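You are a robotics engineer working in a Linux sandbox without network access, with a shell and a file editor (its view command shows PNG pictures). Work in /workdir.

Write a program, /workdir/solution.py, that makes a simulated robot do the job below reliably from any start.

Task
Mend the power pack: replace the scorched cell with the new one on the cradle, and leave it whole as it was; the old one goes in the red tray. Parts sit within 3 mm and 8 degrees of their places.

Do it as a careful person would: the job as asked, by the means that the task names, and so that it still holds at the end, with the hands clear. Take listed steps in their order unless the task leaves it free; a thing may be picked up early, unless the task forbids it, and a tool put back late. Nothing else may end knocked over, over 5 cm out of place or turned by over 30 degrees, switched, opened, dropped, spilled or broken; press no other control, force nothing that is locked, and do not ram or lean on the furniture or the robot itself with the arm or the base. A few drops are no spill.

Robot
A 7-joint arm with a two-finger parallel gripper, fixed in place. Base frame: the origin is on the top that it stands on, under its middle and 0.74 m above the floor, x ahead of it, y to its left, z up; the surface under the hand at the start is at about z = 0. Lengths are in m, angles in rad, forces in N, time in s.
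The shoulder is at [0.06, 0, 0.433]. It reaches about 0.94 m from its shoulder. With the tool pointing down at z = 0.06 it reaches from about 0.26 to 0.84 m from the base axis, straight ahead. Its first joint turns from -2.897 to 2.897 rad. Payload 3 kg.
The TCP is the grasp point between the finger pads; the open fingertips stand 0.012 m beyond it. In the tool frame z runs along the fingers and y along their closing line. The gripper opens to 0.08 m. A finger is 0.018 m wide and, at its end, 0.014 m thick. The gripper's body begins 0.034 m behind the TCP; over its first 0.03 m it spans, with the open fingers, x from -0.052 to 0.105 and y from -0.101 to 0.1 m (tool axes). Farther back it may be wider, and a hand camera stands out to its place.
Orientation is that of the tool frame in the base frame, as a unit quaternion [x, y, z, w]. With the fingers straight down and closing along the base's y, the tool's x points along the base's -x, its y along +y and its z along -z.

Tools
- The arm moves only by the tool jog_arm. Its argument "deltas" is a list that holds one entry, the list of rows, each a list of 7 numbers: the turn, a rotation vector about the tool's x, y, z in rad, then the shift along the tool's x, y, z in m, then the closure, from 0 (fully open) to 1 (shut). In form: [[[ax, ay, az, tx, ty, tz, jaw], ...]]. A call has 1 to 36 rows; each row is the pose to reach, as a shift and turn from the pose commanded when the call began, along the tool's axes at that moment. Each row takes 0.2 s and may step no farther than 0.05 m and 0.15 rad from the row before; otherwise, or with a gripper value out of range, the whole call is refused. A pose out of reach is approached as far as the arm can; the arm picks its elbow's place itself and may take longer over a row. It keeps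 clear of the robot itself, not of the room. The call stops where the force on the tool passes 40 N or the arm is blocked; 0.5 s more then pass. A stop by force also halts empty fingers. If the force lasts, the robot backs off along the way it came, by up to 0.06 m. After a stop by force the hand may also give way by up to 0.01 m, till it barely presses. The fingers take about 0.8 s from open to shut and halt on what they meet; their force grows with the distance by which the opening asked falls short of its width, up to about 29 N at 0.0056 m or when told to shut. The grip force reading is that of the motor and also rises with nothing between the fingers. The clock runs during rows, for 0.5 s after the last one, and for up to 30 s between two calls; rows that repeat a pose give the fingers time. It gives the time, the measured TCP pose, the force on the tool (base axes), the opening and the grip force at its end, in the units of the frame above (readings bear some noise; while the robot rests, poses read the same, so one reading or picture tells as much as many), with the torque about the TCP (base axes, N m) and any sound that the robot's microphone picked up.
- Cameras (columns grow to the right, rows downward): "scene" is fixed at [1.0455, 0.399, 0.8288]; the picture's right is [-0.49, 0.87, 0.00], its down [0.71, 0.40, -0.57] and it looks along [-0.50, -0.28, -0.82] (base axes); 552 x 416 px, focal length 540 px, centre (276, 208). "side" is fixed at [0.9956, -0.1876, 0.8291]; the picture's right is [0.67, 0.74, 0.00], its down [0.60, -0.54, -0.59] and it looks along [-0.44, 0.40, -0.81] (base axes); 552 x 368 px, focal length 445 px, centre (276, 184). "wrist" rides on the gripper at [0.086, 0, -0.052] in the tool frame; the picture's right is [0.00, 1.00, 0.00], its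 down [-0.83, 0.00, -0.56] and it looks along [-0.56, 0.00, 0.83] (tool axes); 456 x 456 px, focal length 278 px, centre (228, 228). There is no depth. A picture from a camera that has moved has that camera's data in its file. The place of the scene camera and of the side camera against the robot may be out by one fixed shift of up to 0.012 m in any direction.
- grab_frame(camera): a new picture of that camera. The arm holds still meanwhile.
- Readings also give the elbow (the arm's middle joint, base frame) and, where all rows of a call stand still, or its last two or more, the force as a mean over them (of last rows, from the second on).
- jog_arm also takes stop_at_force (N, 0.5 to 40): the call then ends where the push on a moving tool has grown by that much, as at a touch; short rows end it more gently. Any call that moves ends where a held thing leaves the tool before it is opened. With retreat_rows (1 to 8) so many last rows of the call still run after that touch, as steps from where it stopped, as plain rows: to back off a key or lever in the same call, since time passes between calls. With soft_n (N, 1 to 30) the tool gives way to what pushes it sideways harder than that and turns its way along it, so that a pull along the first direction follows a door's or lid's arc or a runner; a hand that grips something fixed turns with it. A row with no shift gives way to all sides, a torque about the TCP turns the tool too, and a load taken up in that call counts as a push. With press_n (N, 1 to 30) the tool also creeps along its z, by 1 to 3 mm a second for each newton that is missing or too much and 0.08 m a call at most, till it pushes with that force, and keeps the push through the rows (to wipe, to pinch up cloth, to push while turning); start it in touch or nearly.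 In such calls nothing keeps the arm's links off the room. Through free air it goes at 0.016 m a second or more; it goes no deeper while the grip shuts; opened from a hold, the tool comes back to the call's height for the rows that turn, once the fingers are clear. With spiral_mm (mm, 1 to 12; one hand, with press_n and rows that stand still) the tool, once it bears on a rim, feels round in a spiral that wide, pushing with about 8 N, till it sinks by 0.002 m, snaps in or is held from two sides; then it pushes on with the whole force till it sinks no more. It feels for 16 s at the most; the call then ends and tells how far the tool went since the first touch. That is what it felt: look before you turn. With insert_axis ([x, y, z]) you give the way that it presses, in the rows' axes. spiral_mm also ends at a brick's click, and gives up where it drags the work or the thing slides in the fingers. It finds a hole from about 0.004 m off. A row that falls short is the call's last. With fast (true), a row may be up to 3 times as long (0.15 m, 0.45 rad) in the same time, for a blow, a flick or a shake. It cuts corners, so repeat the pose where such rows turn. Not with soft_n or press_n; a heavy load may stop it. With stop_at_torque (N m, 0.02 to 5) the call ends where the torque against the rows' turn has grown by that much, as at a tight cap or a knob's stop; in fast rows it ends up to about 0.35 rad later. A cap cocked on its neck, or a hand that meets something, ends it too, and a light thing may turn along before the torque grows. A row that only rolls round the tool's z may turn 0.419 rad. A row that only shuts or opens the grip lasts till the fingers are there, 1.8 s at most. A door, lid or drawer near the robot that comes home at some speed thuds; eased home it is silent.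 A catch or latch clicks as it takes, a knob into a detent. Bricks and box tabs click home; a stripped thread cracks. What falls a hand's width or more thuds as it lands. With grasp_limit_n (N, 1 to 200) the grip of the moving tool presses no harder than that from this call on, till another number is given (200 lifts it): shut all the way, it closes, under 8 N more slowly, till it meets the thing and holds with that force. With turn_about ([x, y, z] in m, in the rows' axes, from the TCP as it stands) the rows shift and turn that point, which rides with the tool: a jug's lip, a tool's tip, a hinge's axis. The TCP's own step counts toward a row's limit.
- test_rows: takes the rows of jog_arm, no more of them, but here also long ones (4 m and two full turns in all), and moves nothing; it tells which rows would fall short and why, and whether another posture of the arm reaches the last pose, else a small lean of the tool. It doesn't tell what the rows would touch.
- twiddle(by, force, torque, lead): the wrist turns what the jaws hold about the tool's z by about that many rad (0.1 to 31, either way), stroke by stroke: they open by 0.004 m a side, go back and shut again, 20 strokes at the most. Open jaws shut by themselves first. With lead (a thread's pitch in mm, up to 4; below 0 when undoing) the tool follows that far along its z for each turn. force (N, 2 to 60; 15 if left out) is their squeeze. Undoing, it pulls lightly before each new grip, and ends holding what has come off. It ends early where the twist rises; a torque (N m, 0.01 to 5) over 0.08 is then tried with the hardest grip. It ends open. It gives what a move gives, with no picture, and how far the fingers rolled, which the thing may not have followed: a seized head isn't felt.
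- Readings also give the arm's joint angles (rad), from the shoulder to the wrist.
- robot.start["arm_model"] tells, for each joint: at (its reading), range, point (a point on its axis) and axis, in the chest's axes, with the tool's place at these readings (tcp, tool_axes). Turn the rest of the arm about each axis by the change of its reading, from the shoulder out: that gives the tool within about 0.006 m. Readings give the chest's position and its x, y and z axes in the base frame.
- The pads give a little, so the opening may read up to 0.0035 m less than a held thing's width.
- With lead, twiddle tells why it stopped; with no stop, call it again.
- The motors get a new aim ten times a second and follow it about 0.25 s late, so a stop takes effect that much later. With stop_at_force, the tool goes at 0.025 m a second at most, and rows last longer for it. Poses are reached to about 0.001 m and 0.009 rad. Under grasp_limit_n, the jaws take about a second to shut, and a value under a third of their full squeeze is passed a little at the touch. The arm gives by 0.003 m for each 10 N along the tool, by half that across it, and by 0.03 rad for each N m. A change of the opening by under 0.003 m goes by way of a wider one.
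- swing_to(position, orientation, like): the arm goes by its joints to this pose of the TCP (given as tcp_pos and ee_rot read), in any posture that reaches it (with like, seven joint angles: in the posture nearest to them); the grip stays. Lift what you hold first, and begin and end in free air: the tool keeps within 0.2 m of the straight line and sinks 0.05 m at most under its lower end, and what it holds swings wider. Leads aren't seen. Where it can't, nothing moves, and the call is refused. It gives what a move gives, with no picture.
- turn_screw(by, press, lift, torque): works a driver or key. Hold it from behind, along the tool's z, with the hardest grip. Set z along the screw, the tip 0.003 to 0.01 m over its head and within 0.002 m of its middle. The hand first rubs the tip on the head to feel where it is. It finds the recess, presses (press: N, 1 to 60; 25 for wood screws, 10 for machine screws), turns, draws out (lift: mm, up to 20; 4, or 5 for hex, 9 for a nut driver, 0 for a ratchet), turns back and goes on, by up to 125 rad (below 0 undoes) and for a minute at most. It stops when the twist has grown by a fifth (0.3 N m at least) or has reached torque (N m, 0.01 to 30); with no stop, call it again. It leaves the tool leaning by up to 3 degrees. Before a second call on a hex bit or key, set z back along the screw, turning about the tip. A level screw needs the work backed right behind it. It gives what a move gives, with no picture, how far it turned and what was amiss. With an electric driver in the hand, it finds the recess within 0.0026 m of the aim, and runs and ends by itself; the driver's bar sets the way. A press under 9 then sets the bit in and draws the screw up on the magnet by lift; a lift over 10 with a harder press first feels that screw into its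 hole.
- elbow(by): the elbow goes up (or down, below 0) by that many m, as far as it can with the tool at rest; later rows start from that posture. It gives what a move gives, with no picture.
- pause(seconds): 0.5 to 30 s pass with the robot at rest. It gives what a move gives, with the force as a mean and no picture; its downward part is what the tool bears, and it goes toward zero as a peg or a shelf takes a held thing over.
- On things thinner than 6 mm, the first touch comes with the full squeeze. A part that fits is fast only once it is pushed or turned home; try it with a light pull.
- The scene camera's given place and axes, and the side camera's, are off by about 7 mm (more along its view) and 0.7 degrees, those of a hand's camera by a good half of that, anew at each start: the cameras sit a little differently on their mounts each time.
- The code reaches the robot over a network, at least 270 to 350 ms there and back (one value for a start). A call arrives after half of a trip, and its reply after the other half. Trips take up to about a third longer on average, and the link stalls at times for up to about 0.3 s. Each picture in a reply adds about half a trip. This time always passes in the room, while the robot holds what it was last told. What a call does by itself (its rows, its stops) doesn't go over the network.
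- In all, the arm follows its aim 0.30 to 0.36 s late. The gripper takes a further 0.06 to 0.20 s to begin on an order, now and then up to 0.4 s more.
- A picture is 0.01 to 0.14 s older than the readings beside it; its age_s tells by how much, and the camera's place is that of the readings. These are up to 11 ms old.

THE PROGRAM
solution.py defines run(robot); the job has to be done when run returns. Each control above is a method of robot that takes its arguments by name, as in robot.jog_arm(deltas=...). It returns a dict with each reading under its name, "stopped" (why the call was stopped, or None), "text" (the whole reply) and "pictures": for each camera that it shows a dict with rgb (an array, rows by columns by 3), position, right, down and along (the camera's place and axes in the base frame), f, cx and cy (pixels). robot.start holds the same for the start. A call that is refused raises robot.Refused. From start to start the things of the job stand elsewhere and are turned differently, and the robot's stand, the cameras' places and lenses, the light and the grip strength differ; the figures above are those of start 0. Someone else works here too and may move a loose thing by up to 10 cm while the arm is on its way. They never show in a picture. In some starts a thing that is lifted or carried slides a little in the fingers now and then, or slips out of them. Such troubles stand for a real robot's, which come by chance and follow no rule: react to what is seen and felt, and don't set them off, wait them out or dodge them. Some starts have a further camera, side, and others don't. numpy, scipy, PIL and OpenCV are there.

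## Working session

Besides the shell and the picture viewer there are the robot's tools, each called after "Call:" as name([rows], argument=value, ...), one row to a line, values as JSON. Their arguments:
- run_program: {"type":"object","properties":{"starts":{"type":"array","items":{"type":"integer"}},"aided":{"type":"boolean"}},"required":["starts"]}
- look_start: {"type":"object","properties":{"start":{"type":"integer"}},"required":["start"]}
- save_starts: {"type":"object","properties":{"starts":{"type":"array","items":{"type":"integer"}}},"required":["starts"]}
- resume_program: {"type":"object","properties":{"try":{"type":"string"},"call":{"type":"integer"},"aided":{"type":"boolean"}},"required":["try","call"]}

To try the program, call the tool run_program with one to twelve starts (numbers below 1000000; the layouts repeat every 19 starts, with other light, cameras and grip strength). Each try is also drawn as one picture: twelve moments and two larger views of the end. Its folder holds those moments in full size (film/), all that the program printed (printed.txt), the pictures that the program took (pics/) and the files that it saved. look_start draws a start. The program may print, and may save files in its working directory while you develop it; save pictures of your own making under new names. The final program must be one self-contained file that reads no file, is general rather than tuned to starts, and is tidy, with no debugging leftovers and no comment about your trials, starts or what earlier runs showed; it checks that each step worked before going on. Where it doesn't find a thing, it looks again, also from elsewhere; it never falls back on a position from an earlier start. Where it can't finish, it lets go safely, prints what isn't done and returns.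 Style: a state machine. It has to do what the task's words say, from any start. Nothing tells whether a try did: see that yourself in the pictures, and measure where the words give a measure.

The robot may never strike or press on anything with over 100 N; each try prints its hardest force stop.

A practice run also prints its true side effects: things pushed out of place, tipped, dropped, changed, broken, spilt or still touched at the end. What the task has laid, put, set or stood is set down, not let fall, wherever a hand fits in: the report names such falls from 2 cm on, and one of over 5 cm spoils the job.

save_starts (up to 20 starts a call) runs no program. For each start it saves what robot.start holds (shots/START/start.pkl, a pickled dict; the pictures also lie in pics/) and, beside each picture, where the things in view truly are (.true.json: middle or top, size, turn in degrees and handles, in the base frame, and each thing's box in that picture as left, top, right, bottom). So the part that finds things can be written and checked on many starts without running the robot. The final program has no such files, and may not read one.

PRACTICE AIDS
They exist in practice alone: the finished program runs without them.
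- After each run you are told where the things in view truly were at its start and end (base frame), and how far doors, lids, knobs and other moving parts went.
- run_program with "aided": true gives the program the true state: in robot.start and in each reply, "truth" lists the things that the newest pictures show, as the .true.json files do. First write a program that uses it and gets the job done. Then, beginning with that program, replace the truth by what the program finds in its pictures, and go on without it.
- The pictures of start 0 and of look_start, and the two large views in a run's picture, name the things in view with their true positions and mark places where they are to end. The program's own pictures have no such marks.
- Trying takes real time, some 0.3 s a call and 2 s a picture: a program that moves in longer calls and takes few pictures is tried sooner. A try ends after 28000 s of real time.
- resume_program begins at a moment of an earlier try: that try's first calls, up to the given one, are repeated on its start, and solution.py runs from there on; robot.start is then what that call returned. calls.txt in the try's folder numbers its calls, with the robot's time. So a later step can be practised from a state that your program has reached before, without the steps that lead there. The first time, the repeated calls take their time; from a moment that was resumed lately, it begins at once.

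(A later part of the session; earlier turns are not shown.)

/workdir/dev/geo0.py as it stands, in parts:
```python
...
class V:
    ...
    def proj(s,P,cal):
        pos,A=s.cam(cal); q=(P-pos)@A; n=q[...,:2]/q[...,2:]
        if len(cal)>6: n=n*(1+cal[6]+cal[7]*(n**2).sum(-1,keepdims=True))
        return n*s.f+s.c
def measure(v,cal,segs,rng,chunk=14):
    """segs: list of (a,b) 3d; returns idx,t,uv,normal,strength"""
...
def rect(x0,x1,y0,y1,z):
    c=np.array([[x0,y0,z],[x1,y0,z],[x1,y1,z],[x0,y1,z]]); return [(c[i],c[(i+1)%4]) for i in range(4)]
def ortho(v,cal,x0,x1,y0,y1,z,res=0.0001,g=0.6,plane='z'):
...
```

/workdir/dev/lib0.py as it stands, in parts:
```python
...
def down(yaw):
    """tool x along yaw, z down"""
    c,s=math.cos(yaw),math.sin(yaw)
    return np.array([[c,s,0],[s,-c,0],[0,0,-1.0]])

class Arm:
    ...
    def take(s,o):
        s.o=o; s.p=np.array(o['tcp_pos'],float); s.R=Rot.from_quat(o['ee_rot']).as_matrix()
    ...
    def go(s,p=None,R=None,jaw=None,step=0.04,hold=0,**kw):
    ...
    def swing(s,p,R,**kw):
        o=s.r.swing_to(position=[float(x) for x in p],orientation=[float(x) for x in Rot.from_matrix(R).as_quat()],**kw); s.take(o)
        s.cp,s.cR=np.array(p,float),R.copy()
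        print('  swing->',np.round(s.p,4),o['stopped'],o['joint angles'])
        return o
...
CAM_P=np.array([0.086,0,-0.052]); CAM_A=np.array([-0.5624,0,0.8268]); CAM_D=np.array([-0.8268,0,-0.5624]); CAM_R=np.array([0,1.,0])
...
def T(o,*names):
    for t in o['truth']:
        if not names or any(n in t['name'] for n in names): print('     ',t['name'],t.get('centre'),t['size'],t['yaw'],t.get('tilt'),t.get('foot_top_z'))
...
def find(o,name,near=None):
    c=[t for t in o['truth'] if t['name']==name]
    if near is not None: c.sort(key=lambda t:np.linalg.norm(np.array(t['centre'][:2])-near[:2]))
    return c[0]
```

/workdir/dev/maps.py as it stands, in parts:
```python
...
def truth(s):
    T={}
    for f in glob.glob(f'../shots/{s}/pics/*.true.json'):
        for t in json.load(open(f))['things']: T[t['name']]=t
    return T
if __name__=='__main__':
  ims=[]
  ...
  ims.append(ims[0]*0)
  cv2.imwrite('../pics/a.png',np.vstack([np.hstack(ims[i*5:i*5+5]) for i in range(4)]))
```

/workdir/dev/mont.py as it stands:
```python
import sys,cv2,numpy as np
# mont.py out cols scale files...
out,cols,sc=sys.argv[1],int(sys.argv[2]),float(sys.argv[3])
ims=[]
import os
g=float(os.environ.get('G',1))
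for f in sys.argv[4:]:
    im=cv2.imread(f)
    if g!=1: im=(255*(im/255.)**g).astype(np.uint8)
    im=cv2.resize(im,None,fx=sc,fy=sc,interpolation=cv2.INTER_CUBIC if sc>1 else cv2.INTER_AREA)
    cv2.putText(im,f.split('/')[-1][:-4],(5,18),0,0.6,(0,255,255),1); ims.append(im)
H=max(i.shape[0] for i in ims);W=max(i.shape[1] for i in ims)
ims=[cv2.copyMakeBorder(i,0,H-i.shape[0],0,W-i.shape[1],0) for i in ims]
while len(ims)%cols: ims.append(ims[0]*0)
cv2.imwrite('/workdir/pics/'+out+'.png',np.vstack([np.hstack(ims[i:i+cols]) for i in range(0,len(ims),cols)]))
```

```bash
cd /workdir/dev; cat > col0.py <<'E'
import pickle,cv2,numpy as np,glob
from maps import truth
def feats(rgb):
    l=np.log(cv2.GaussianBlur(rgb.astype('f4'),(0,0),0.8)+6)
    return np.dstack([l.mean(2),l[...,0]-l[...,2],l[...,1]-(l[...,0]+l[...,2])/2])
def table(f):
    ok=(f[...,0]>4.2)&(f[...,1]>0.05)&(f[...,1]<0.7)&(np.abs(f[...,2])<0.15)
    s=f[ok][::7]; h,e=np.histogram(s[:,1],bins=np.arange(0,0.7,0.01)); h=np.convolve(h,np.ones(5),'same')
    pk=[i for i in range(1,len(h)-1) if h[i]>=h[i-1] and h[i]>h[i+1] and h[i]>0.15*h.max()]
    return [(round(e[i],2),int(h[i]*700/f[...,0].size)) for i in pk]
for s in range(0,38):
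    d=pickle.load(open(f'../shots/{s}/start.pkl','rb')); T=truth(s); c=np.array(T['battery cover']['centre']); a=np.radians(T['battery cover']['yaw']); ex=np.array([np.cos(a),np.sin(a),0]); ey=np.array([-ex[1],ex[0],0])
    out=[]
    for k,p in d['pictures'].items():
        f=feats(p['rgb']); X,Y=np.meshgrid(np.linspace(-.25,.15,20),np.linspace(-.25,-.1,10)); P=c*[1,1,0]+X.reshape(-1,1)*ex+Y.reshape(-1,1)*ey; q=P-p['position']; z=q@p['along']; u=(q@p['right']/z*p['f']+p['cx']).astype(int); v=(q@p['down']/z*p['f']+p['cy']).astype(int); ok=(z>0)&(u>=0)&(v>=0)&(u<f.shape[1])&(v<f.shape[0])
        out.append((k[:2],np.round(np.median(f[v[ok],u[ok]],0).astype(float),2).tolist() if ok.sum()>20 else None,[(float(a),b) for a,b in table(f)]))
    print(s,*out)
for f in sorted(glob.glob('../runs/00[45]_start0/*.pkl'))[::2]:
    F=feats(pickle.load(open(f,'rb'))['pic']['rgb']); m=(np.abs(F[...,1]-0.3)<0.08)&(F[...,0]>4.5); print(f[8:],np.round(np.median(F[m],0),3),round(m.mean(),2),round(float(np.exp(F[...,0]).mean())))
E
python3 col0.py
```

```text
0 ('sc', [4.86, 0.2, 0.06], [(0.09, 17), (0.21, 39)]) ('wr', [4.85, 0.34, 0.03], [(0.1, 12), (0.17, 19), (0.34, 48)]) ('si', [4.64, 0.21, 0.05], [(0.1, 10), (0.21, 32)])
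1 ('sc', [4.97, 0.25, 0.06], [(0.1, 34), (0.26, 23)]) ('wr', None, [(0.08, 43), (0.22, 27)]) ('si', [5.02, 0.28, 0.05], [(0.07, 4), (0.16, 24), (0.3, 18)])
2 ('sc', [4.96, 0.31, 0.06], [(0.07, 10), (0.11, 7), (0.18, 19), (0.32, 28)]) ('wr', [5.18, 0.32, 0.05], [(0.14, 9), (0.18, 22), (0.32, 38)]) ('si', [5.08, 0.25, 0.06], [(0.11, 25), (0.26, 23)])
3 ('sc', [5.0, 0.16, 0.07], [(0.07, 9), (0.17, 33)]) ('wr', None, [(0.07, 13), (0.17, 37)]) ('si', [4.91, 0.15, 0.07], [(0.16, 17)])
4 ('sc', [5.08, 0.09, 0.08], [(0.1, 35)]) ('wr', [5.06, 0.16, 0.05], [(0.17, 45)]) ('si', [5.12, 0.06, 0.07], [(0.07, 25)])
5 ('sc', [4.77, 0.27, 0.06], [(0.14, 17), (0.28, 38)]) ('wr', None, [(0.07, 8), (0.12, 26), (0.26, 41)]) ('si', [4.71, 0.24, 0.06], [(0.08, 44), (0.24, 18)])
6 ('sc', [5.03, 0.14, 0.05], [(0.14, 35)]) ('wr', [4.84, 0.17, 0.04], [(0.17, 40)]) ('si', [4.88, 0.07, 0.05], [(0.07, 36)])
7 ('sc', [4.45, -0.29, -0.02], [(0.11, 22)]) ('wr', [4.91, 0.19, 0.06], [(0.07, 25), (0.2, 40)]) ('si', [4.82, 0.14, 0.06], [(0.15, 28)])
8 ('sc', [5.13, 0.09, 0.04], [(0.1, 39)]) ('wr', None, [(0.13, 31)]) ('si', [4.95, 0.14, 0.06], [(0.14, 24)])
9 ('sc', [4.77, 0.22, 0.08], [(0.09, 21), (0.22, 34)]) ('wr', None, [(0.09, 35), (0.23, 35)]) ('si', [4.7, 0.21, 0.06], [(0.07, 23), (0.21, 32)])
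10 ('sc', [4.91, 0.36, 0.04], [(0.11, 17), (0.24, 17), (0.37, 31)]) ('wr', [4.88, 0.2, 0.08], [(0.07, 10), (0.2, 51)]) ('si', [4.75, 0.23, 0.06], [(0.07, 20), (0.09, 22), (0.23, 34)])
11 ('sc', [5.04, 0.2, 0.07], [(0.07, 25), (0.2, 28)]) ('wr', [5.01, 0.17, 0.07], [(0.17, 47)]) ('si', [5.05, 0.21, 0.06], [(0.07, 36), (0.22, 20)])
12 ('sc', [4.87, 0.23, 0.07], [(0.1, 19), (0.24, 34)]) ('wr', None, [(0.07, 9), (0.16, 19)]) ('si', [4.89, 0.18, 0.06], [(0.07, 8), (0.19, 29)])
13 ('sc', [4.98, 0.16, 0.06], [(0.07, 9), (0.16, 37)]) ('wr', None, [(0.07, 17), (0.16, 25)]) ('si', [4.97, 0.16, 0.06], [(0.07, 10), (0.18, 26)])
14 ('sc', [4.74, 0.28, 0.02], [(0.07, 6), (0.16, 16), (0.3, 30)]) ('wr', [4.89, 0.13, 0.05], [(0.13, 53)]) ('si', [4.9, 0.09, 0.06], [(0.09, 27)])
15 ('sc', [4.78, 0.21, 0.06], [(0.08, 16), (0.22, 33)]) ('wr', [4.8, 0.18, 0.07], [(0.07, 18), (0.18, 32)]) ('si', [4.84, 0.18, 0.06], [(0.07, 11), (0.18, 33)])
16 ('sc', [4.88, 0.27, 0.02], [(0.14, 23), (0.27, 34)]) ('wr', [4.88, 0.1, 0.04], [(0.1, 53)]) ('si', [5.02, 0.1, 0.03], [(0.11, 23)])
17 ('sc', [4.97, 0.12, 0.06], [(0.12, 35)]) ('wr', [4.65, 0.2, 0.06], [(0.2, 51)]) ('si', [4.76, 0.15, 0.05], [(0.15, 37)])
18 ('sc', [5.06, 0.12, 0.05], [(0.14, 37)]) ('wr', [5.16, 0.19, 0.04], [(0.07, 18), (0.2, 40)]) ('si', [5.05, 0.17, 0.03], [(0.07, 14), (0.18, 23)])
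19 ('sc', [4.88, 0.21, 0.06], [(0.08, 17), (0.21, 32)]) ('wr', [4.81, 0.24, 0.06], [(0.07, 15), (0.24, 45)]) ('si', [4.99, 0.2, 0.07], [(0.07, 25), (0.21, 31)])
20 ('sc', [5.03, 0.3, 0.05], [(0.07, 5), (0.18, 23), (0.3, 28)]) ('wr', [5.03, 0.28, 0.06], [(0.12, 15), (0.28, 43)]) ('si', [5.04, 0.32, 0.06], [(0.13, 15), (0.2, 30), (0.33, 28)])
21 ('sc', [4.81, 0.24, 0.07], [(0.1, 17), (0.24, 39)]) ('wr', [4.72, 0.19, 0.07], [(0.18, 34)]) ('si', [4.76, 0.28, 0.07], [(0.13, 25), (0.29, 27)])
22 ('sc', [4.88, 0.17, 0.07], [(0.07, 7), (0.17, 35)]) ('wr', [4.88, 0.13, 0.07], [(0.13, 34)]) ('si', [4.89, 0.22, 0.05], [(0.09, 11), (0.22, 25)])
23 ('sc', [5.02, 0.12, 0.07], [(0.14, 28)]) ('wr', [4.99, 0.19, 0.07], [(0.07, 22), (0.2, 40)]) ('si', [4.99, 0.18, 0.06], [(0.07, 31), (0.19, 19)])
24 ('sc', [4.8, 0.27, 0.08], [(0.13, 17), (0.26, 37)]) ('wr', None, [(0.11, 7), (0.19, 29), (0.33, 38)]) ('si', [4.82, 0.29, 0.07], [(0.07, 6), (0.17, 13), (0.29, 33)])
25 ('sc', [4.95, 0.18, 0.06], [(0.07, 19), (0.19, 33)]) ('wr', None, [(0.07, 36), (0.19, 42)]) ('si', [4.98, 0.24, 0.06], [(0.07, 4), (0.13, 9), (0.25, 27)])
26 ('sc', [4.88, 0.14, 0.07], [(0.14, 35)]) ('wr', None, [(0.08, 37), (0.22, 25)]) ('si', [4.9, 0.2, 0.07], [(0.07, 17), (0.21, 35)])
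27 ('sc', [4.82, 0.15, 0.05], [(0.16, 40)]) ('wr', [4.79, 0.19, 0.05], [(0.07, 9), (0.19, 58)]) ('si', [4.76, 0.12, 0.05], [(0.13, 19)])
28 ('sc', [4.86, 0.2, 0.06], [(0.07, 19), (0.2, 34)]) ('wr', None, [(0.07, 32), (0.2, 38)]) ('si', [4.96, 0.21, 0.06], [(0.07, 20), (0.21, 20)])
29 ('sc', [5.1, 0.16, 0.06], [(0.07, 13), (0.16, 20), (0.19, 23)]) ('wr', [4.84, 0.22, 0.06], [(0.07, 9), (0.22, 46)]) ('si', [4.98, 0.22, 0.04], [(0.08, 19), (0.11, 25), (0.24, 23)])
30 ('sc', [5.09, 0.19, 0.06], [(0.07, 15), (0.2, 34)]) ('wr', [4.87, 0.19, 0.08], [(0.18, 36)]) ('si', [4.82, 0.26, 0.06], [(0.12, 20), (0.26, 30)])
31 ('sc', [4.83, 0.19, 0.04], [(0.07, 17), (0.2, 37)]) ('wr', [4.76, 0.2, 0.05], [(0.07, 35), (0.2, 32)]) ('si', [4.67, 0.28, 0.04], [(0.13, 39), (0.28, 31)])
32 ('sc', [4.84, 0.13, 0.06], [(0.14, 29)]) ('wr', [4.96, 0.08, 0.07], [(0.08, 47)]) ('si', [4.84, 0.12, 0.06], [(0.12, 27)])
33 ('sc', [4.97, 0.2, 0.05], [(0.07, 24), (0.22, 28)]) ('wr', [5.02, 0.17, 0.07], [(0.07, 13), (0.17, 50)]) ('si', [4.97, 0.26, 0.04], [(0.11, 16), (0.13, 16), (0.28, 43)])
34 ('sc', [4.83, 0.18, 0.07], [(0.07, 6), (0.18, 29)]) ('wr', [4.96, 0.26, 0.04], [(0.13, 35), (0.27, 31)]) ('si', [4.89, 0.19, 0.06], [(0.07, 14), (0.19, 31)])
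35 ('sc', [4.93, 0.23, 0.04], [(0.1, 18), (0.24, 30)]) ('wr', [4.8, 0.23, 0.04], [(0.23, 53)]) ('si', [4.95, 0.24, 0.04], [(0.07, 23), (0.09, 23), (0.24, 21)])
36 ('sc', [4.96, 0.14, 0.03], [(0.15, 32)]) ('wr', [4.94, 0.05, 0.05], [(0.07, 26)]) ('si', [5.08, -0.11, 0.01], [(0.08, 21)])
37 ('sc', [4.83, 0.27, 0.05], [(0.07, 13), (0.13, 20), (0.27, 39)]) ('wr', [4.82, 0.28, 0.05], [(0.08, 9), (0.14, 14), (0.28, 48)]) ('si', [4.72, 0.22, 0.06], [(0.09, 24), (0.23, 28)])
004_start0/a0.pkl [4.99  0.337 0.03 ] 0.55 117
004_start0/a2.pkl [4.931 0.345 0.032] 0.48 106
004_start0/b1.pkl [4.905 0.337 0.03 ] 0.6 114
004_start0/c0.pkl [5.029 0.332 0.028] 0.6 117
004_start0/g1.pkl [4.917 0.339 0.029] 0.42 90
004_start0/g3.pkl [5.084 0.331 0.03 ] 0.41 99
005_start0/a0.pkl [4.959 0.345 0.032] 0.48 105
005_start0/a2.pkl [4.906 0.347 0.031] 0.46 97
005_start0/b1.pkl [4.898 0.342 0.03 ] 0.57 107
005_start0/g0.pkl [4.857 0.339 0.029] 0.5 104
005_start0/h0.pkl [4.879 0.341 0.031] 0.57 106
005_start0/i0.pkl [4.894 0.348 0.031] 0.66 115
005_start0/r0.pkl [4.914 0.348 0.032] 0.47 107
005_start0/r2.pkl [4.919 0.348 0.032] 0.5 121
```

```bash
cd /workdir/dev; cat > geo4.py <<'E'
exec(open('geo3.py').read().split('def res')[0])
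vs=[V(f'../runs/003_start0/a{i}.pkl') for i in range(7)]+[V('../runs/004_start0/g0.pkl')]
def Wd(q,P):
    P=np.asarray(P); c,s=math.cos(q[8]),math.sin(q[8]); return O+[q[6],q[7],0]+P@np.array([[c,s,0],[-s,c,0],[0,0,1]])
q=np.r_[cal,0.0005,-0.001,0,.172,.024,.151,.02]
for rng in [8,5,3,2,2]:
    S=lambda q:[(Wd(q,a),Wd(q,b)) for a,b in rect(-q[11],q[11],-q[12],q[12],.049)]
    M=[measure(v,q[:6],S(q),rng) for v in vs]
    def res(q):
        segs=S(q)
        r=[(v.proj(segs[i][0]+t*(segs[i][1]-segs[i][0]),q[:6])-uv)@n for v,m in zip(vs,M) for i,t,uv,n,g in m]
        return np.r_[r,np.ravel([v.proj(Wd(q,[sg*q[9],0,q[10]]),q[:6])-uv for v,sg,uv in obs])]
    s=least_squares(res,q,loss='cauchy',f_scale=max(0.3,rng/6),x_scale=1e-3); q=s.x; r=res(q); print(rng,np.round(q*1000,2).tolist(),len(r),np.median(np.abs(r)),np.percentile(np.abs(r),90))
print(np.round(np.sqrt(np.diag(np.linalg.inv(s.jac.T@s.jac)))*300,2).tolist())
np.save('cal0b.npy',q)
segs=S(q)
for v,m in zip(vs,M):
    print(v.name[8:],[(k,len(x),round(float(np.median(x)),2)) for k in range(4) for x in [[(v.proj(segs[i][0]+t*(segs[i][1]-segs[i][0]),q[:6])-uv)@n for i,t,uv,n,g in m if i==k]] if x])
for f in ['004_start0/g1','005_start0/g0','005_start0/g1','005_start0/r1','006_start0/g1']: print(f,V('../runs/'+f+'.pkl').d['p'])
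E
python3 geo4.py
```

```text
8 [0.05, 0.26, 1.22, -9.32, -1.96, -1.76, 0.5, -1.22, -0.78, 172.02, 24.54, 150.74, 19.78] 396 0.17883107515593313 0.6416065231853333
5 [0.0, 0.26, 1.21, -9.63, -1.74, -1.92, 0.5, -1.24, -0.77, 172.01, 24.58, 150.69, 19.79] 407 0.18532454102933038 0.5951251799047368
3 [0.02, 0.25, 1.19, -9.54, -1.74, -2.05, 0.5, -1.22, -0.71, 172.02, 24.54, 150.69, 19.79] 407 0.1662971077845023 0.5708395878439474
2 [0.05, 0.25, 1.17, -9.39, -1.77, -2.21, 0.53, -1.18, -0.6, 172.04, 24.49, 150.72, 19.79] 407 0.13595520711432482 0.5919551243939017
2 [0.05, 0.25, 1.17, -9.4, -1.77, -2.22, 0.53, -1.18, -0.6, 172.04, 24.5, 150.72, 19.79] 407 0.1382908228591185 0.5879428126027318
[0.05, 0.07, 0.09, 0.43, 0.2, 0.21, 0.05, 0.05, 0.16, 0.08, 0.12, 0.06, 0.02]
003_start0/a0.pkl [(0, 26, -0.0), (1, 2, -0.57), (2, 26, -0.05)]
003_start0/a1.pkl [(0, 14, -0.21), (2, 14, -0.03), (3, 6, 0.09)]
003_start0/a2.pkl [(0, 10, -0.39), (1, 7, 0.71), (2, 10, -0.12)]
003_start0/a3.pkl [(0, 26, 0.17), (1, 3, -0.25), (2, 29, -0.72), (3, 3, -0.06)]
003_start0/a4.pkl [(0, 31, 0.1), (2, 31, -0.17)]
003_start0/a5.pkl [(0, 17, -0.2), (2, 17, 0.42), (3, 4, -0.08)]
003_start0/a6.pkl [(0, 17, -0.51), (1, 4, -0.21), (2, 17, 0.48)]
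004_start0/g0.pkl [(0, 32, 0.04), (2, 31, 0.01)]
004_start0/g1 [0.5    0.1351 0.0379]
005_start0/g0 [0.3934 0.1351 0.0345]
005_start0/g1 [0.6053 0.1352 0.0342]
005_start0/r1 [0.4985 0.1343 0.0382]
006_start0/g1 [0.5341 0.1346 0.0897]
```

```bash
cd /workdir/dev; python3 - <<'E'
from geo0 import *
import glob
for f in sorted(glob.glob('../runs/003_start0/*.pkl'))+sorted(glob.glob('../runs/004_start0/g[0-3].pkl')):
    v=V(f); d=v.d
    if v.im.shape[0]!=456: continue
    print(f[8:],np.round(d['R'].T@(v.pos-d['p'])*1000,2),np.round(Rot.from_matrix(d['R'].T@v.A).as_rotvec(),4),np.round(d['p'],4),np.round(d['R'][:,0],2), {k:x for k,x in d['pic'].items() if k in('age_s',)})
for s in range(6):
    d=pickle.load(open(f'../shots/{s}/start.pkl','rb')); p=d['pictures']['wrist']; R=Rot.from_quat(d['ee_rot']).as_matrix()
    print(s,np.round(R.T@(np.array(p['position'])-d['tcp_pos'])*1000,2),np.round(R.T@p['along'],4),np.round(R.T@p['right'],4),p['f'],p['cx'],p.keys())
E
```

```text
003_start0/a0.pkl [ 85.8  -0.9 -51.9] [-0.4666 -0.4689  1.519 ] [0.4502 0.1347 0.1401] [-1.  0.  0.] {'age_s': 0.048}
003_start0/a1.pkl [ 85.39  -1.37 -52.47] [-0.4668 -0.4654  1.5178] [0.3589 0.1346 0.0912] [-1.  0. -0.] {'age_s': 0.028}
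003_start0/a2.pkl [ 86.61  -1.5  -51.75] [-0.4701 -0.4702  1.5194] [0.6995 0.1342 0.1018] [-1.  0.  0.] {'age_s': 0.042}
003_start0/a3.pkl [ 85.17   0.47 -51.68] [-0.4685 -0.4676  1.518 ] [0.5011 0.1355 0.1999] [-0.  1.  0.] {'age_s': 0.052}
003_start0/a4.pkl [ 84.57   0.11 -51.58] [-0.4684 -0.4679  1.5205] [0.4999 0.1349 0.0894] [-0.  1.  0.] {'age_s': 0.045}
003_start0/a5.pkl [ 85.1    1.21 -51.79] [-0.464  -0.4696  1.5187] [0.3586 0.1357 0.0909] [-0.  1. -0.] {'age_s': 0.034}
003_start0/a6.pkl [ 84.97   0.27 -52.18] [-0.4699 -0.4665  1.5214] [0.6399 0.1353 0.0916] [-0.  1.  0.] {'age_s': 0.056}
003_start0/l0.pkl [ 85.84   0.2  -51.54] [-0.4704 -0.466   1.5195] [ 0.6498 -0.1168  0.2423] [-0.    0.96 -0.27] {'age_s': 0.03}
003_start0/l1.pkl [ 84.77   1.11 -51.5 ] [-0.4646 -0.4694  1.5185] [ 0.5491 -0.1163  0.2439] [-0.    0.96 -0.27] {'age_s': 0.026}
003_start0/l2.pkl [ 84.7    0.84 -51.77] [-0.4644 -0.47    1.5195] [ 0.4499 -0.1145  0.2423] [-0.    0.96 -0.27] {'age_s': 0.053}
003_start0/l3.pkl [ 85.44   0.43 -51.62] [-0.4686 -0.4663  1.5188] [ 0.4498 -0.0757  0.1632] [-0.    0.96 -0.27] {'age_s': 0.046}
003_start0/l4.pkl [ 85.48   0.37 -51.6 ] [-0.47   -0.4665  1.519 ] [ 0.5494 -0.0755  0.1626] [-0.    0.96 -0.26] {'age_s': 0.039}
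003_start0/l5.pkl [ 85.09   0.25 -51.4 ] [-0.4698 -0.4654  1.5207] [ 0.65   -0.0758  0.1613] [-0.    0.96 -0.27] {'age_s': 0.052}
004_start0/g0.pkl [ 85.6  -1.2 -51.9] [-0.468  -0.4675  1.5195] [0.5    0.1364 0.0377] [-1.  0.  0.] {'age_s': 0.054}
004_start0/g1.pkl [ 85.6   -0.98 -52.1 ] [-0.4678 -0.467   1.5202] [0.5    0.1351 0.0379] [-1.  0. -0.] {'age_s': 0.039}
004_start0/g2.pkl [ 85.6   -1.37 -51.9 ] [-0.4677 -0.4674  1.5197] [0.5003 0.1351 0.0539] [-1.  0. -0.] {'age_s': 0.026}
004_start0/g3.pkl [ 85.6   -1.38 -52.2 ] [-0.4676 -0.4675  1.52  ] [0.5    0.1361 0.1191] [-1.  0. -0.] {'age_s': 0.03}
0 [ 85.5  -1.  -52.1] [-5.624e-01  2.000e-04  8.268e-01] [ 0.e+00  1.e+00 -2.e-04] 277.5 228.0 dict_keys(['position', 'right', 'down', 'along', 'f', 'cx', 'cy', 'age_s', 'rgb'])
1 [ 87.    1.5 -52.2] [-0.5621 -0.0012  0.827 ] [1.0e-04 1.0e+00 1.5e-03] 277.5 228.0 dict_keys(['position', 'right', 'down', 'along', 'f', 'cx', 'cy', 'age_s', 'rgb'])
2 [ 85.5   1.2 -52. ] [-5.626e-01  5.000e-04  8.267e-01] [ 0.e+00  1.e+00 -7.e-04] 277.5 228.0 dict_keys(['position', 'right', 'down', 'along', 'f', 'cx', 'cy', 'age_s', 'rgb'])
3 [ 86.7  -1.  -51.7] [-5.638e-01 -4.000e-04  8.260e-01] [-1.8e-03  1.0e+00 -7.0e-04] 277.5 228.0 dict_keys(['position', 'right', 'down', 'along', 'f', 'cx', 'cy', 'age_s', 'rgb'])
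4 [ 88.1  -0.5 -52.2] [-0.5623 -0.0014  0.827 ] [-5.0e-04  1.0e+00  1.3e-03] 277.5 228.0 dict_keys(['position', 'right', 'down', 'along', 'f', 'cx', 'cy', 'age_s', 'rgb'])
5 [ 85.4  -1.  -52.1] [-0.5634 -0.0013  0.8262] [-4.0e-04  1.0e+00  1.3e-03] 277.5 228.0 dict_keys(['position', 'right', 'down', 'along', 'f', 'cx', 'cy', 'age_s', 'rgb'])
```

```bash
cd /workdir/dev; cat > e10.py <<'E'
def run(robot):
    a=Arm(robot); a.v=False
    cov=find(robot.start,'battery cover'); c0=np.array(cov['centre']); c0[2]=0; yaw=math.radians(cov['yaw'])
    ex=np.array([math.cos(yaw),math.sin(yaw),0]); ey=np.array([-ex[1],ex[0],0]); R=down(yaw)
    P=lambda x,y,z:c0+x*ex+y*ey+[0,0,z]
    a.go([a.p[0],a.p[1],0.37]); a.swing(P(0,-0.03,0.37),R)
    f=lambda v:np.round(np.array(v)*1000,1).tolist()
    for x,y,z,t in [(0,0,.12,0),(.12,0,.12,0),(-.2,0,.12,0),(-.2,0,.11,0),(-.2,0,.10,0),(-.2,0,.09,0),(-.2,-.2,.1,0),(0,-.2,.1,-1.57),(0,0,.1,-1.57),(.14,0,.1,-1.57),(-.14,0,.1,-1.57),(-.1,-.1,.1,-3),(0,-.1,.1,0),(0,-.1,.1,1.2),(0,-.1,.1,0),(0,-.1,.08,0),(0,-.1,.1,0),(0,-.1,.08,0),(0,-.1,.1,0),(0,-.1,.08,0)]:
        tg=P(x,y,z); a.go(tg,down(yaw+t)); p0=a.p.copy()
        o=robot.grab_frame(camera='wrist')['pictures']['wrist']; c1=np.array(o['position'])
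        a.take(robot.pause(seconds=0.5)); p1=a.p.copy()
        o=robot.grab_frame(camera='wrist')['pictures']['wrist']; c2=np.array(o['position'])
        Rc=np.c_[o['right'],o['down'],o['along']]@np.c_[CAM_R,CAM_D,CAM_A].T
        print((x,y,z,t),'err',f(p0-tg),'settle',f(p1-p0),'cam move',f(c2-c1),'off',f(c2-p1-Rc@CAM_P),'rot',f(Rot.from_matrix(Rc@down(yaw+t).T).as_rotvec()),f(Rot.from_matrix(Rc@a.R.T).as_rotvec()))
E
cat lib0.py e10.py > ../solution.py
```

```text
(no output)
```

Call:
run_program(starts=[0,4], aided=true)

```text
start 0: the program ran to its end; ended at 90 s after 82 calls; force stops 0; side effects: none; picture: runs/013_start0/film.png
truly, at the start (base frame, m): cell middle [0.318, -0.06, 0.009], turned 108.0 degrees; battery cover middle [0.5, 0.135, 0.032], turned 180.0 degrees; scrap top [0.795, 0.135, 0.004], turned 180.0 degrees; cradle middle [0.22, 0.15, 0.008], turned 180.0 degrees
truly, at the end (base frame, m): cell middle [0.318, -0.06, 0.009], turned 108.0 degrees; battery cover middle [0.5, 0.135, 0.032], turned 180.0 degrees; scrap top [0.795, 0.135, 0.004], turned 180.0 degrees; red tray middle [0.795, 0.135, 0.011], turned 180.0 degrees; cradle middle [0.22, 0.15, 0.008], turned 180.0 degrees; leaflet middle [0.583, -0.181, 0.133], turned 174.0 degrees
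.1, -0.1] rot [0.2, 0.2, -0.2] [0.2, 0.2, -0.2]
(-0.2, 0, 0.1, 0) err [-0.2, -1.0, 1.0] settle [-0.1, 0.1, -0.2] cam move [0.0, 0.0, 0.0] off [0.2, -1.1, -0.1] rot [0.1, -0.0, 0.0] [0.1, -0.0, 0.0]
(-0.2, 0, 0.09, 0) err [0.2, -0.5, 0.6] settle [-0.2, 0.0, -0.2] cam move [0.0, 0.0, 0.1] off [0.2, -1.3, -0.1] rot [0.0, 0.2, 0.0] [0.0, 0.2, 0.0]
(-0.2, -0.2, 0.1, 0) err [-0.4, 0.2, 1.9] settle [0.0, -0.3, -0.2] cam move [-0.1, -0.1, -0.2] off [0.1, -1.3, 0.1] rot [0.1, 0.1, -0.2] [0.1, 0.1, -0.2]
(0, -0.2, 0.1, -1.57) err [-0.8, -0.4, -1.0] settle [-0.6, -0.4, 0.1] cam move [-0.8, -0.4, 0.0] off [0.8, -0.8, -0.2] rot [4.1, -1.2, 2.7] [-0.1, 0.2, 0.7]
(0, 0, 0.1, -1.57) err [-0.2, -0.3, 1.5] settle [0.0, 0.1, 0.0] cam move [0.0, 0.2, 0.0] off [0.5, -1.0, -0.1] rot [4.2, -1.7, 2.6] [0.0, -0.3, 0.5]
(0.14, 0, 0.1, -1.57) err [-1.3, 1.5, -0.2] settle [0.2, 0.0, -0.3] cam move [0.1, 0.1, 0.0] off [0.7, -0.9, -0.0] rot [1.2, -0.0, 1.7] [-1.6, -0.0, -0.4]
(-0.14, 0, 0.1, -1.57) err [0.2, 0.6, -0.9] settle [0.3, 0.2, 0.3] cam move [-0.1, 0.1, 0.0] off [0.7, -0.7, -0.0] rot [1.4, -0.0, 1.6] [-1.5, -0.0, -0.4]
(-0.1, -0.1, 0.1, -3) err [12.9, -36.8, 0.3] settle [0.0, 0.0, 0.0] cam move [0.0, 0.0, -0.1] off [0.9, -1.0, -0.1] rot [3.0, 1.4, 505.8] [1.3, -0.4, 0.1]
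(0, -0.1, 0.1, 0) err [26.8, -83.9, -1.1] settle [0.0, -0.1, 0.1] cam move [0.0, 0.0, 0.0] off [0.2, -1.4, 0.1] rot [4.4, -3.1, 503.1] [0.7, -1.0, 0.0]
(0, -0.1, 0.1, 1.2) err [26.7, -83.6, -1.0] settle [0.0, 0.0, -0.1] cam move [-0.1, 0.0, 0.0] off [0.4, -1.5, 0.0] rot [1.6, 1.3, 505.8] [-0.1, 0.1, 0.5]
(0, -0.1, 0.1, 0) err [26.8, -84.0, 0.0] settle [-0.1, 0.1, 0.0] cam move [0.1, -0.1, 0.0] off [0.5, -1.1, -0.2] rot [2.1, -2.8, 506.5] [0.3, -0.8, 1.0]
(0, -0.1, 0.08, 0) err [26.2, -84.4, -1.2] settle [0.1, 0.1, 0.1] cam move [0.0, 0.0, 0.1] off [0.3, -1.3, -0.1] rot [2.4, -2.8, 506.5] [0.5, -0.6, 1.0]
(0, -0.1, 0.1, 0) err [27.1, -84.1, -0.5] settle [-0.2, 0.0, -0.1] cam move [0.0, -0.1, 0.0] off [0.0, -1.4, -0.1] rot [2.3, -3.0, 506.4] [0.6, -0.9, 1.0]
(0, -0.1, 0.08, 0) err [26.7, -83.9, -1.3] settle [-0.1, 0.2, 0.0] cam move [0.1, 0.0, 0.1] off [0.3, -1.3, -0.0] rot [2.3, -2.6, 506.6] [0.4, -0.5, 1.1]
(0, -0.1, 0.1, 0) err [27.4, -83.2, -0.9] settle [-0.2, -0.1, -0.2] cam move [0.0, -0.1, 0.0] off [0.2, -1.5, -0.1] rot [2.1, -2.9, 506.5] [0.3, -0.8, 1.0]
(0, -0.1, 0.08, 0) err [26.1, -83.6, -0.8] settle [0.1, 0.0, 0.1] cam move [0.0, 0.0, 0.1] off [0.3, -1.6, 0.0] rot [2.2, -2.4, 506.6] [0.2, -0.3, 1.1]

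start 4: the program ran to its end; ended at 92 s after 82 calls; force stops 0; side effects: none; picture: runs/013_start4/film.png
truly, at the start (base frame, m): cell middle [0.42, 0.375, 0.009], turned -8.0 degrees; battery cover middle [0.47, 0.166, 0.032], turned -135.0 degrees; scrap top [0.679, 0.375, 0.004], turned -135.0 degrees; red tray middle [0.679, 0.375, 0.011], turned -135.0 degrees; leaflet middle [0.679, -0.049, 0.133], turned -128.0 degrees
truly, at the end (base frame, m): cell middle [0.42, 0.375, 0.009], turned -8.0 degrees; battery cover middle [0.47, 0.166, 0.032], turned -135.0 degrees; scrap top [0.679, 0.375, 0.004], turned -135.0 degrees; cradle middle [0.262, -0.021, 0.008], turned -135.0 degrees; red tray middle [0.679, 0.375, 0.011], turned -135.0 degrees; leaflet middle [0.679, -0.049, 0.133], turned -128.0 degrees
.9, -2.5, -1.8] [-2.7, -0.7, -0.5]
(-0.2, 0, 0.1, 0) err [-0.6, 0.1, -0.6] settle [0.2, 0.0, 0.2] cam move [0.0, 0.0, 0.1] off [-1.7, -0.8, -0.1] rot [-2.0, -2.6, -1.6] [-2.8, -0.7, -0.2]
(-0.2, 0, 0.09, 0) err [-0.2, 0.4, 0.4] settle [-0.1, -0.1, -0.1] cam move [0.0, 0.0, 0.1] off [-1.8, -0.8, -0.3] rot [-1.9, -2.5, -1.9] [-2.6, -0.7, -0.6]
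(-0.2, -0.2, 0.1, 0) err [-1.4, -0.6, -0.5] settle [0.3, -0.1, 0.1] cam move [0.2, -0.1, 0.1] off [-2.0, -0.9, -0.0] rot [-1.8, -2.6, -2.0] [-2.6, -0.7, -0.6]
(0, -0.2, 0.1, -1.57) err [0.9, 0.8, 1.0] settle [0.0, 0.1, -0.1] cam move [0.0, 0.0, 0.0] off [-2.0, -0.1, 0.1] rot [-1.3, -2.4, 5.3] [-2.4, 0.2, 0.3]
(0, 0, 0.1, -1.57) err [0.5, -0.1, 1.2] settle [-0.1, 0.3, -0.2] cam move [-0.2, 0.1, -0.1] off [-2.1, -0.2, 0.0] rot [-1.4, -2.3, -0.9] [-0.7, -0.4, 0.4]
(0.14, 0, 0.1, -1.57) err [-0.6, -1.1, 2.5] settle [0.1, 0.0, -0.3] cam move [0.1, 0.1, 0.0] off [-2.3, 0.0, 0.2] rot [-1.1, -2.7, -0.8] [-2.2, -0.1, 0.5]
(-0.14, 0, 0.1, -1.57) err [1.5, 0.9, -0.2] settle [0.2, -0.1, 0.3] cam move [0.0, -0.1, 0.0] off [-2.1, -0.1, 0.2] rot [-1.3, -2.3, -0.7] [-0.6, -0.5, 0.6]
(-0.1, -0.1, 0.1, -3) err [0.3, -0.8, 0.5] settle [-0.1, 0.1, -0.3] cam move [0.1, 0.1, 0.0] off [-1.5, -0.1, -0.0] rot [1.3, -0.8, 0.1] [0.4, 1.0, 0.7]
(0, -0.1, 0.1, 0) err [-0.1, -0.2, 0.5] settle [-0.1, 0.1, -0.1] cam move [0.1, 0.1, 0.0] off [-1.8, -0.7, -0.4] rot [-5.9, -0.3, 0.9] [-1.4, -0.6, -1.5]
(0, -0.1, 0.1, 1.2) err [-0.1, 0.2, -0.6] settle [0.0, 0.1, 0.0] cam move [0.0, 0.1, 0.0] off [-1.3, -0.9, -0.2] rot [-4.0, -2.8, -3.2] [-1.8, 0.6, -0.0]
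(0, -0.1, 0.1, 0) err [-0.4, -0.6, 0.4] settle [-0.1, 0.0, -0.1] cam move [0.0, -0.1, 0.0] off [-1.8, -0.9, -0.2] rot [0.5, -2.6, 1.0] [-2.9, 0.3, -1.4]
(0, -0.1, 0.08, 0) err [-1.0, -0.6, 0.0] settle [-0.3, -0.1, -0.1] cam move [0.0, 0.0, 0.0] off [-1.9, -0.6, -0.2] rot [0.7, -2.3, 0.8] [-2.7, 0.6, -1.5]
(0, -0.1, 0.1, 0) err [-1.7, -1.1, -1.4] settle [0.1, 0.0, -0.2] cam move [0.0, 0.0, 0.0] off [-2.2, -0.7, 0.1] rot [0.5, -2.4, 0.8] [-2.1, -1.3, -1.5]
(0, -0.1, 0.08, 0) err [-0.4, -0.0, -1.6] settle [0.0, -0.3, 0.1] cam move [0.0, 0.0, 0.1] off [-2.1, -0.9, 0.1] rot [0.4, -2.1, 0.6] [-2.2, -1.0, -1.8]
(0, -0.1, 0.1, 0) err [-0.4, 0.1, -1.4] settle [0.1, 0.1, -0.1] cam move [0.0, 0.0, 0.0] off [-1.7, -0.7, -0.2] rot [0.7, -2.2, 0.9] [-1.9, -1.1, -1.5]
(0, -0.1, 0.08, 0) err [0.0, 0.4, -0.5] settle [0.0, -0.3, 0.0] cam move [-0.1, 0.0, 0.1] off [-1.9, -0.8, -0.0] rot [0.5, -2.3, 0.9] [-2.1, -1.3, -1.5]
```

```bash
cd /workdir/dev; cat > geo2.py <<'E'
import geo0,sys
from geo0 import *
q=np.load('cal0b.npy'); cal=q[:6]; geo0.O=O+[q[6],q[7],0]
R='../runs/'
def sheet(L,cols,res):
    ims=[]
    for f,pl,z,b in L:
        v=V(R+f+'.pkl'); im=ortho(v,cal,*b,z,res=res,plane=pl); cv2.putText(im,f'{f} {pl}={z}',(40,50),0,0.5,(0,0,255),1); ims.append(im)
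    H=max(i.shape[0] for i in ims);W=max(i.shape[1] for i in ims)
    ims=[cv2.copyMakeBorder(i,0,H-i.shape[0],0,W-i.shape[1],0) for i in ims]
    while len(ims)%cols: ims.append(ims[0]*0)
    cv2.imwrite('../pics/a.png',np.vstack([np.hstack(ims[i:i+cols]) for i in range(0,len(ims),cols)]))
if __name__=='__main__':
  b=(-.19,-.09,-.042,.042); c=(-.07,.03,-.025,.025)
  sheet([('005_start0/g0','z',.011,b),('004_start0/b0','z',.011,b),('005_start0/g0','z',.020,b),('004_start0/b0','z',.020,b),('004_start0/a0','z',.0365,b),('004_start0/b0','z',.0365,b)],2,0.00014)
E
python3 geo2.py
```

```text
(no output)
```

View /workdir/pics/a.png

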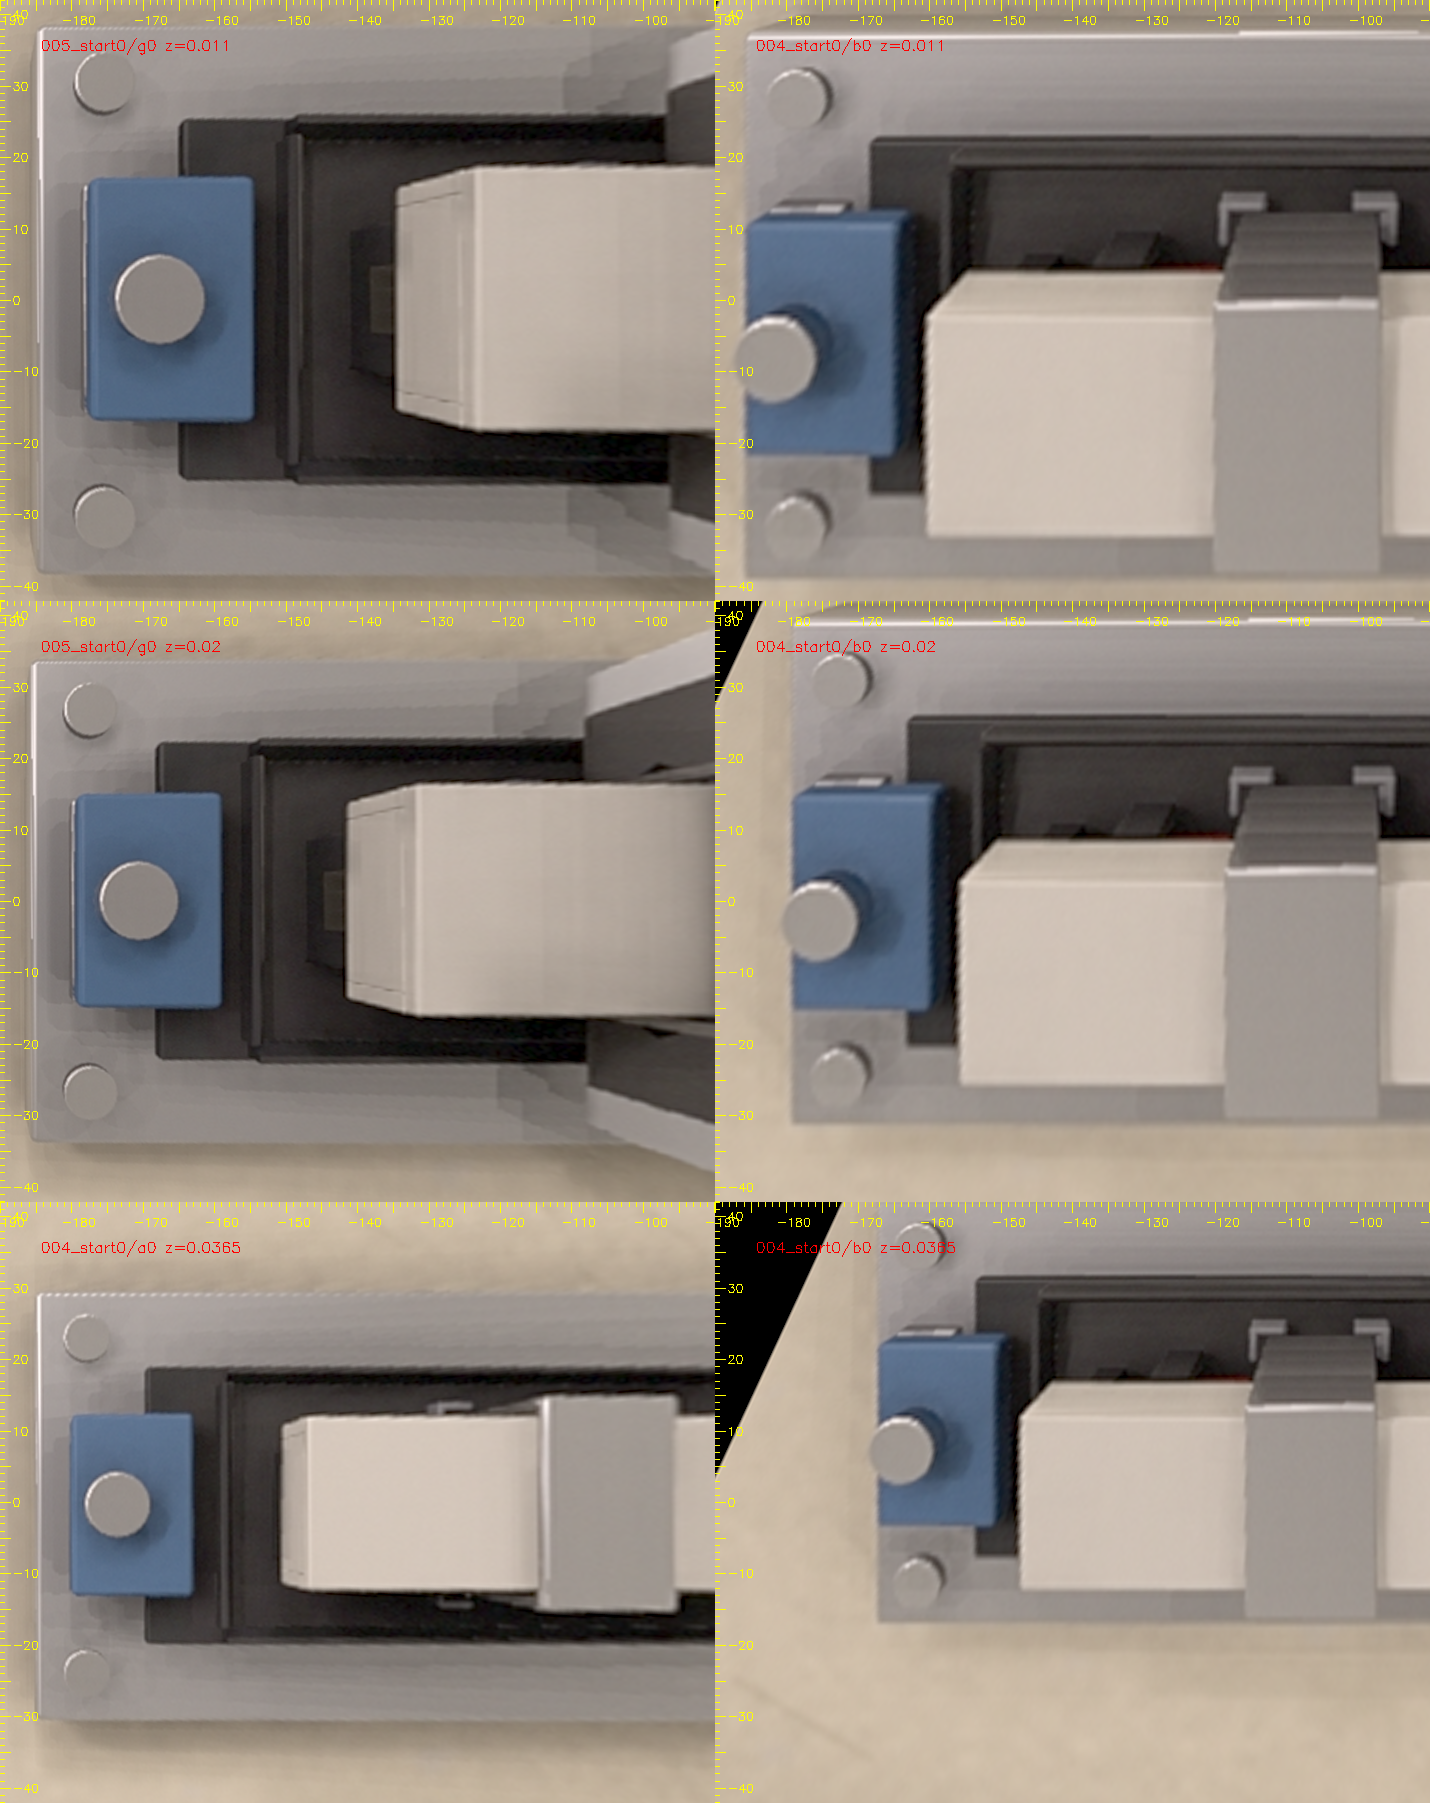

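```bash
cd /workdir/dev; python3 - <<'E'
from geo2 import *
c=(-.07,.07,-.02,.02); d=(-.15,-.01,-.02,.02); e=(-.01,.13,-.02,.02)
sheet([('004_start0/b1','z',.0378,c),('004_start0/a1','z',.0378,c),('004_start0/b1','z',.046,c),('005_start0/r1','z',.0378,c),('004_start0/b1','z',.039,c),('005_start0/r1','z',.039,c),('005_start0/b0','z',.031,d),('005_start0/a0','z',.033,d),('005_start0/b1','z',.031,e),('006_start0/g4','z',.02,e)],2,0.00016)
E
cd ..;  G=0.7 python3 dev/mont.py m1 5 0.8 runs/006_start0/{g0,g1,g2,g3,g4,n0,n1,n2,n3,n4}.png
```

```text
(no output)
```

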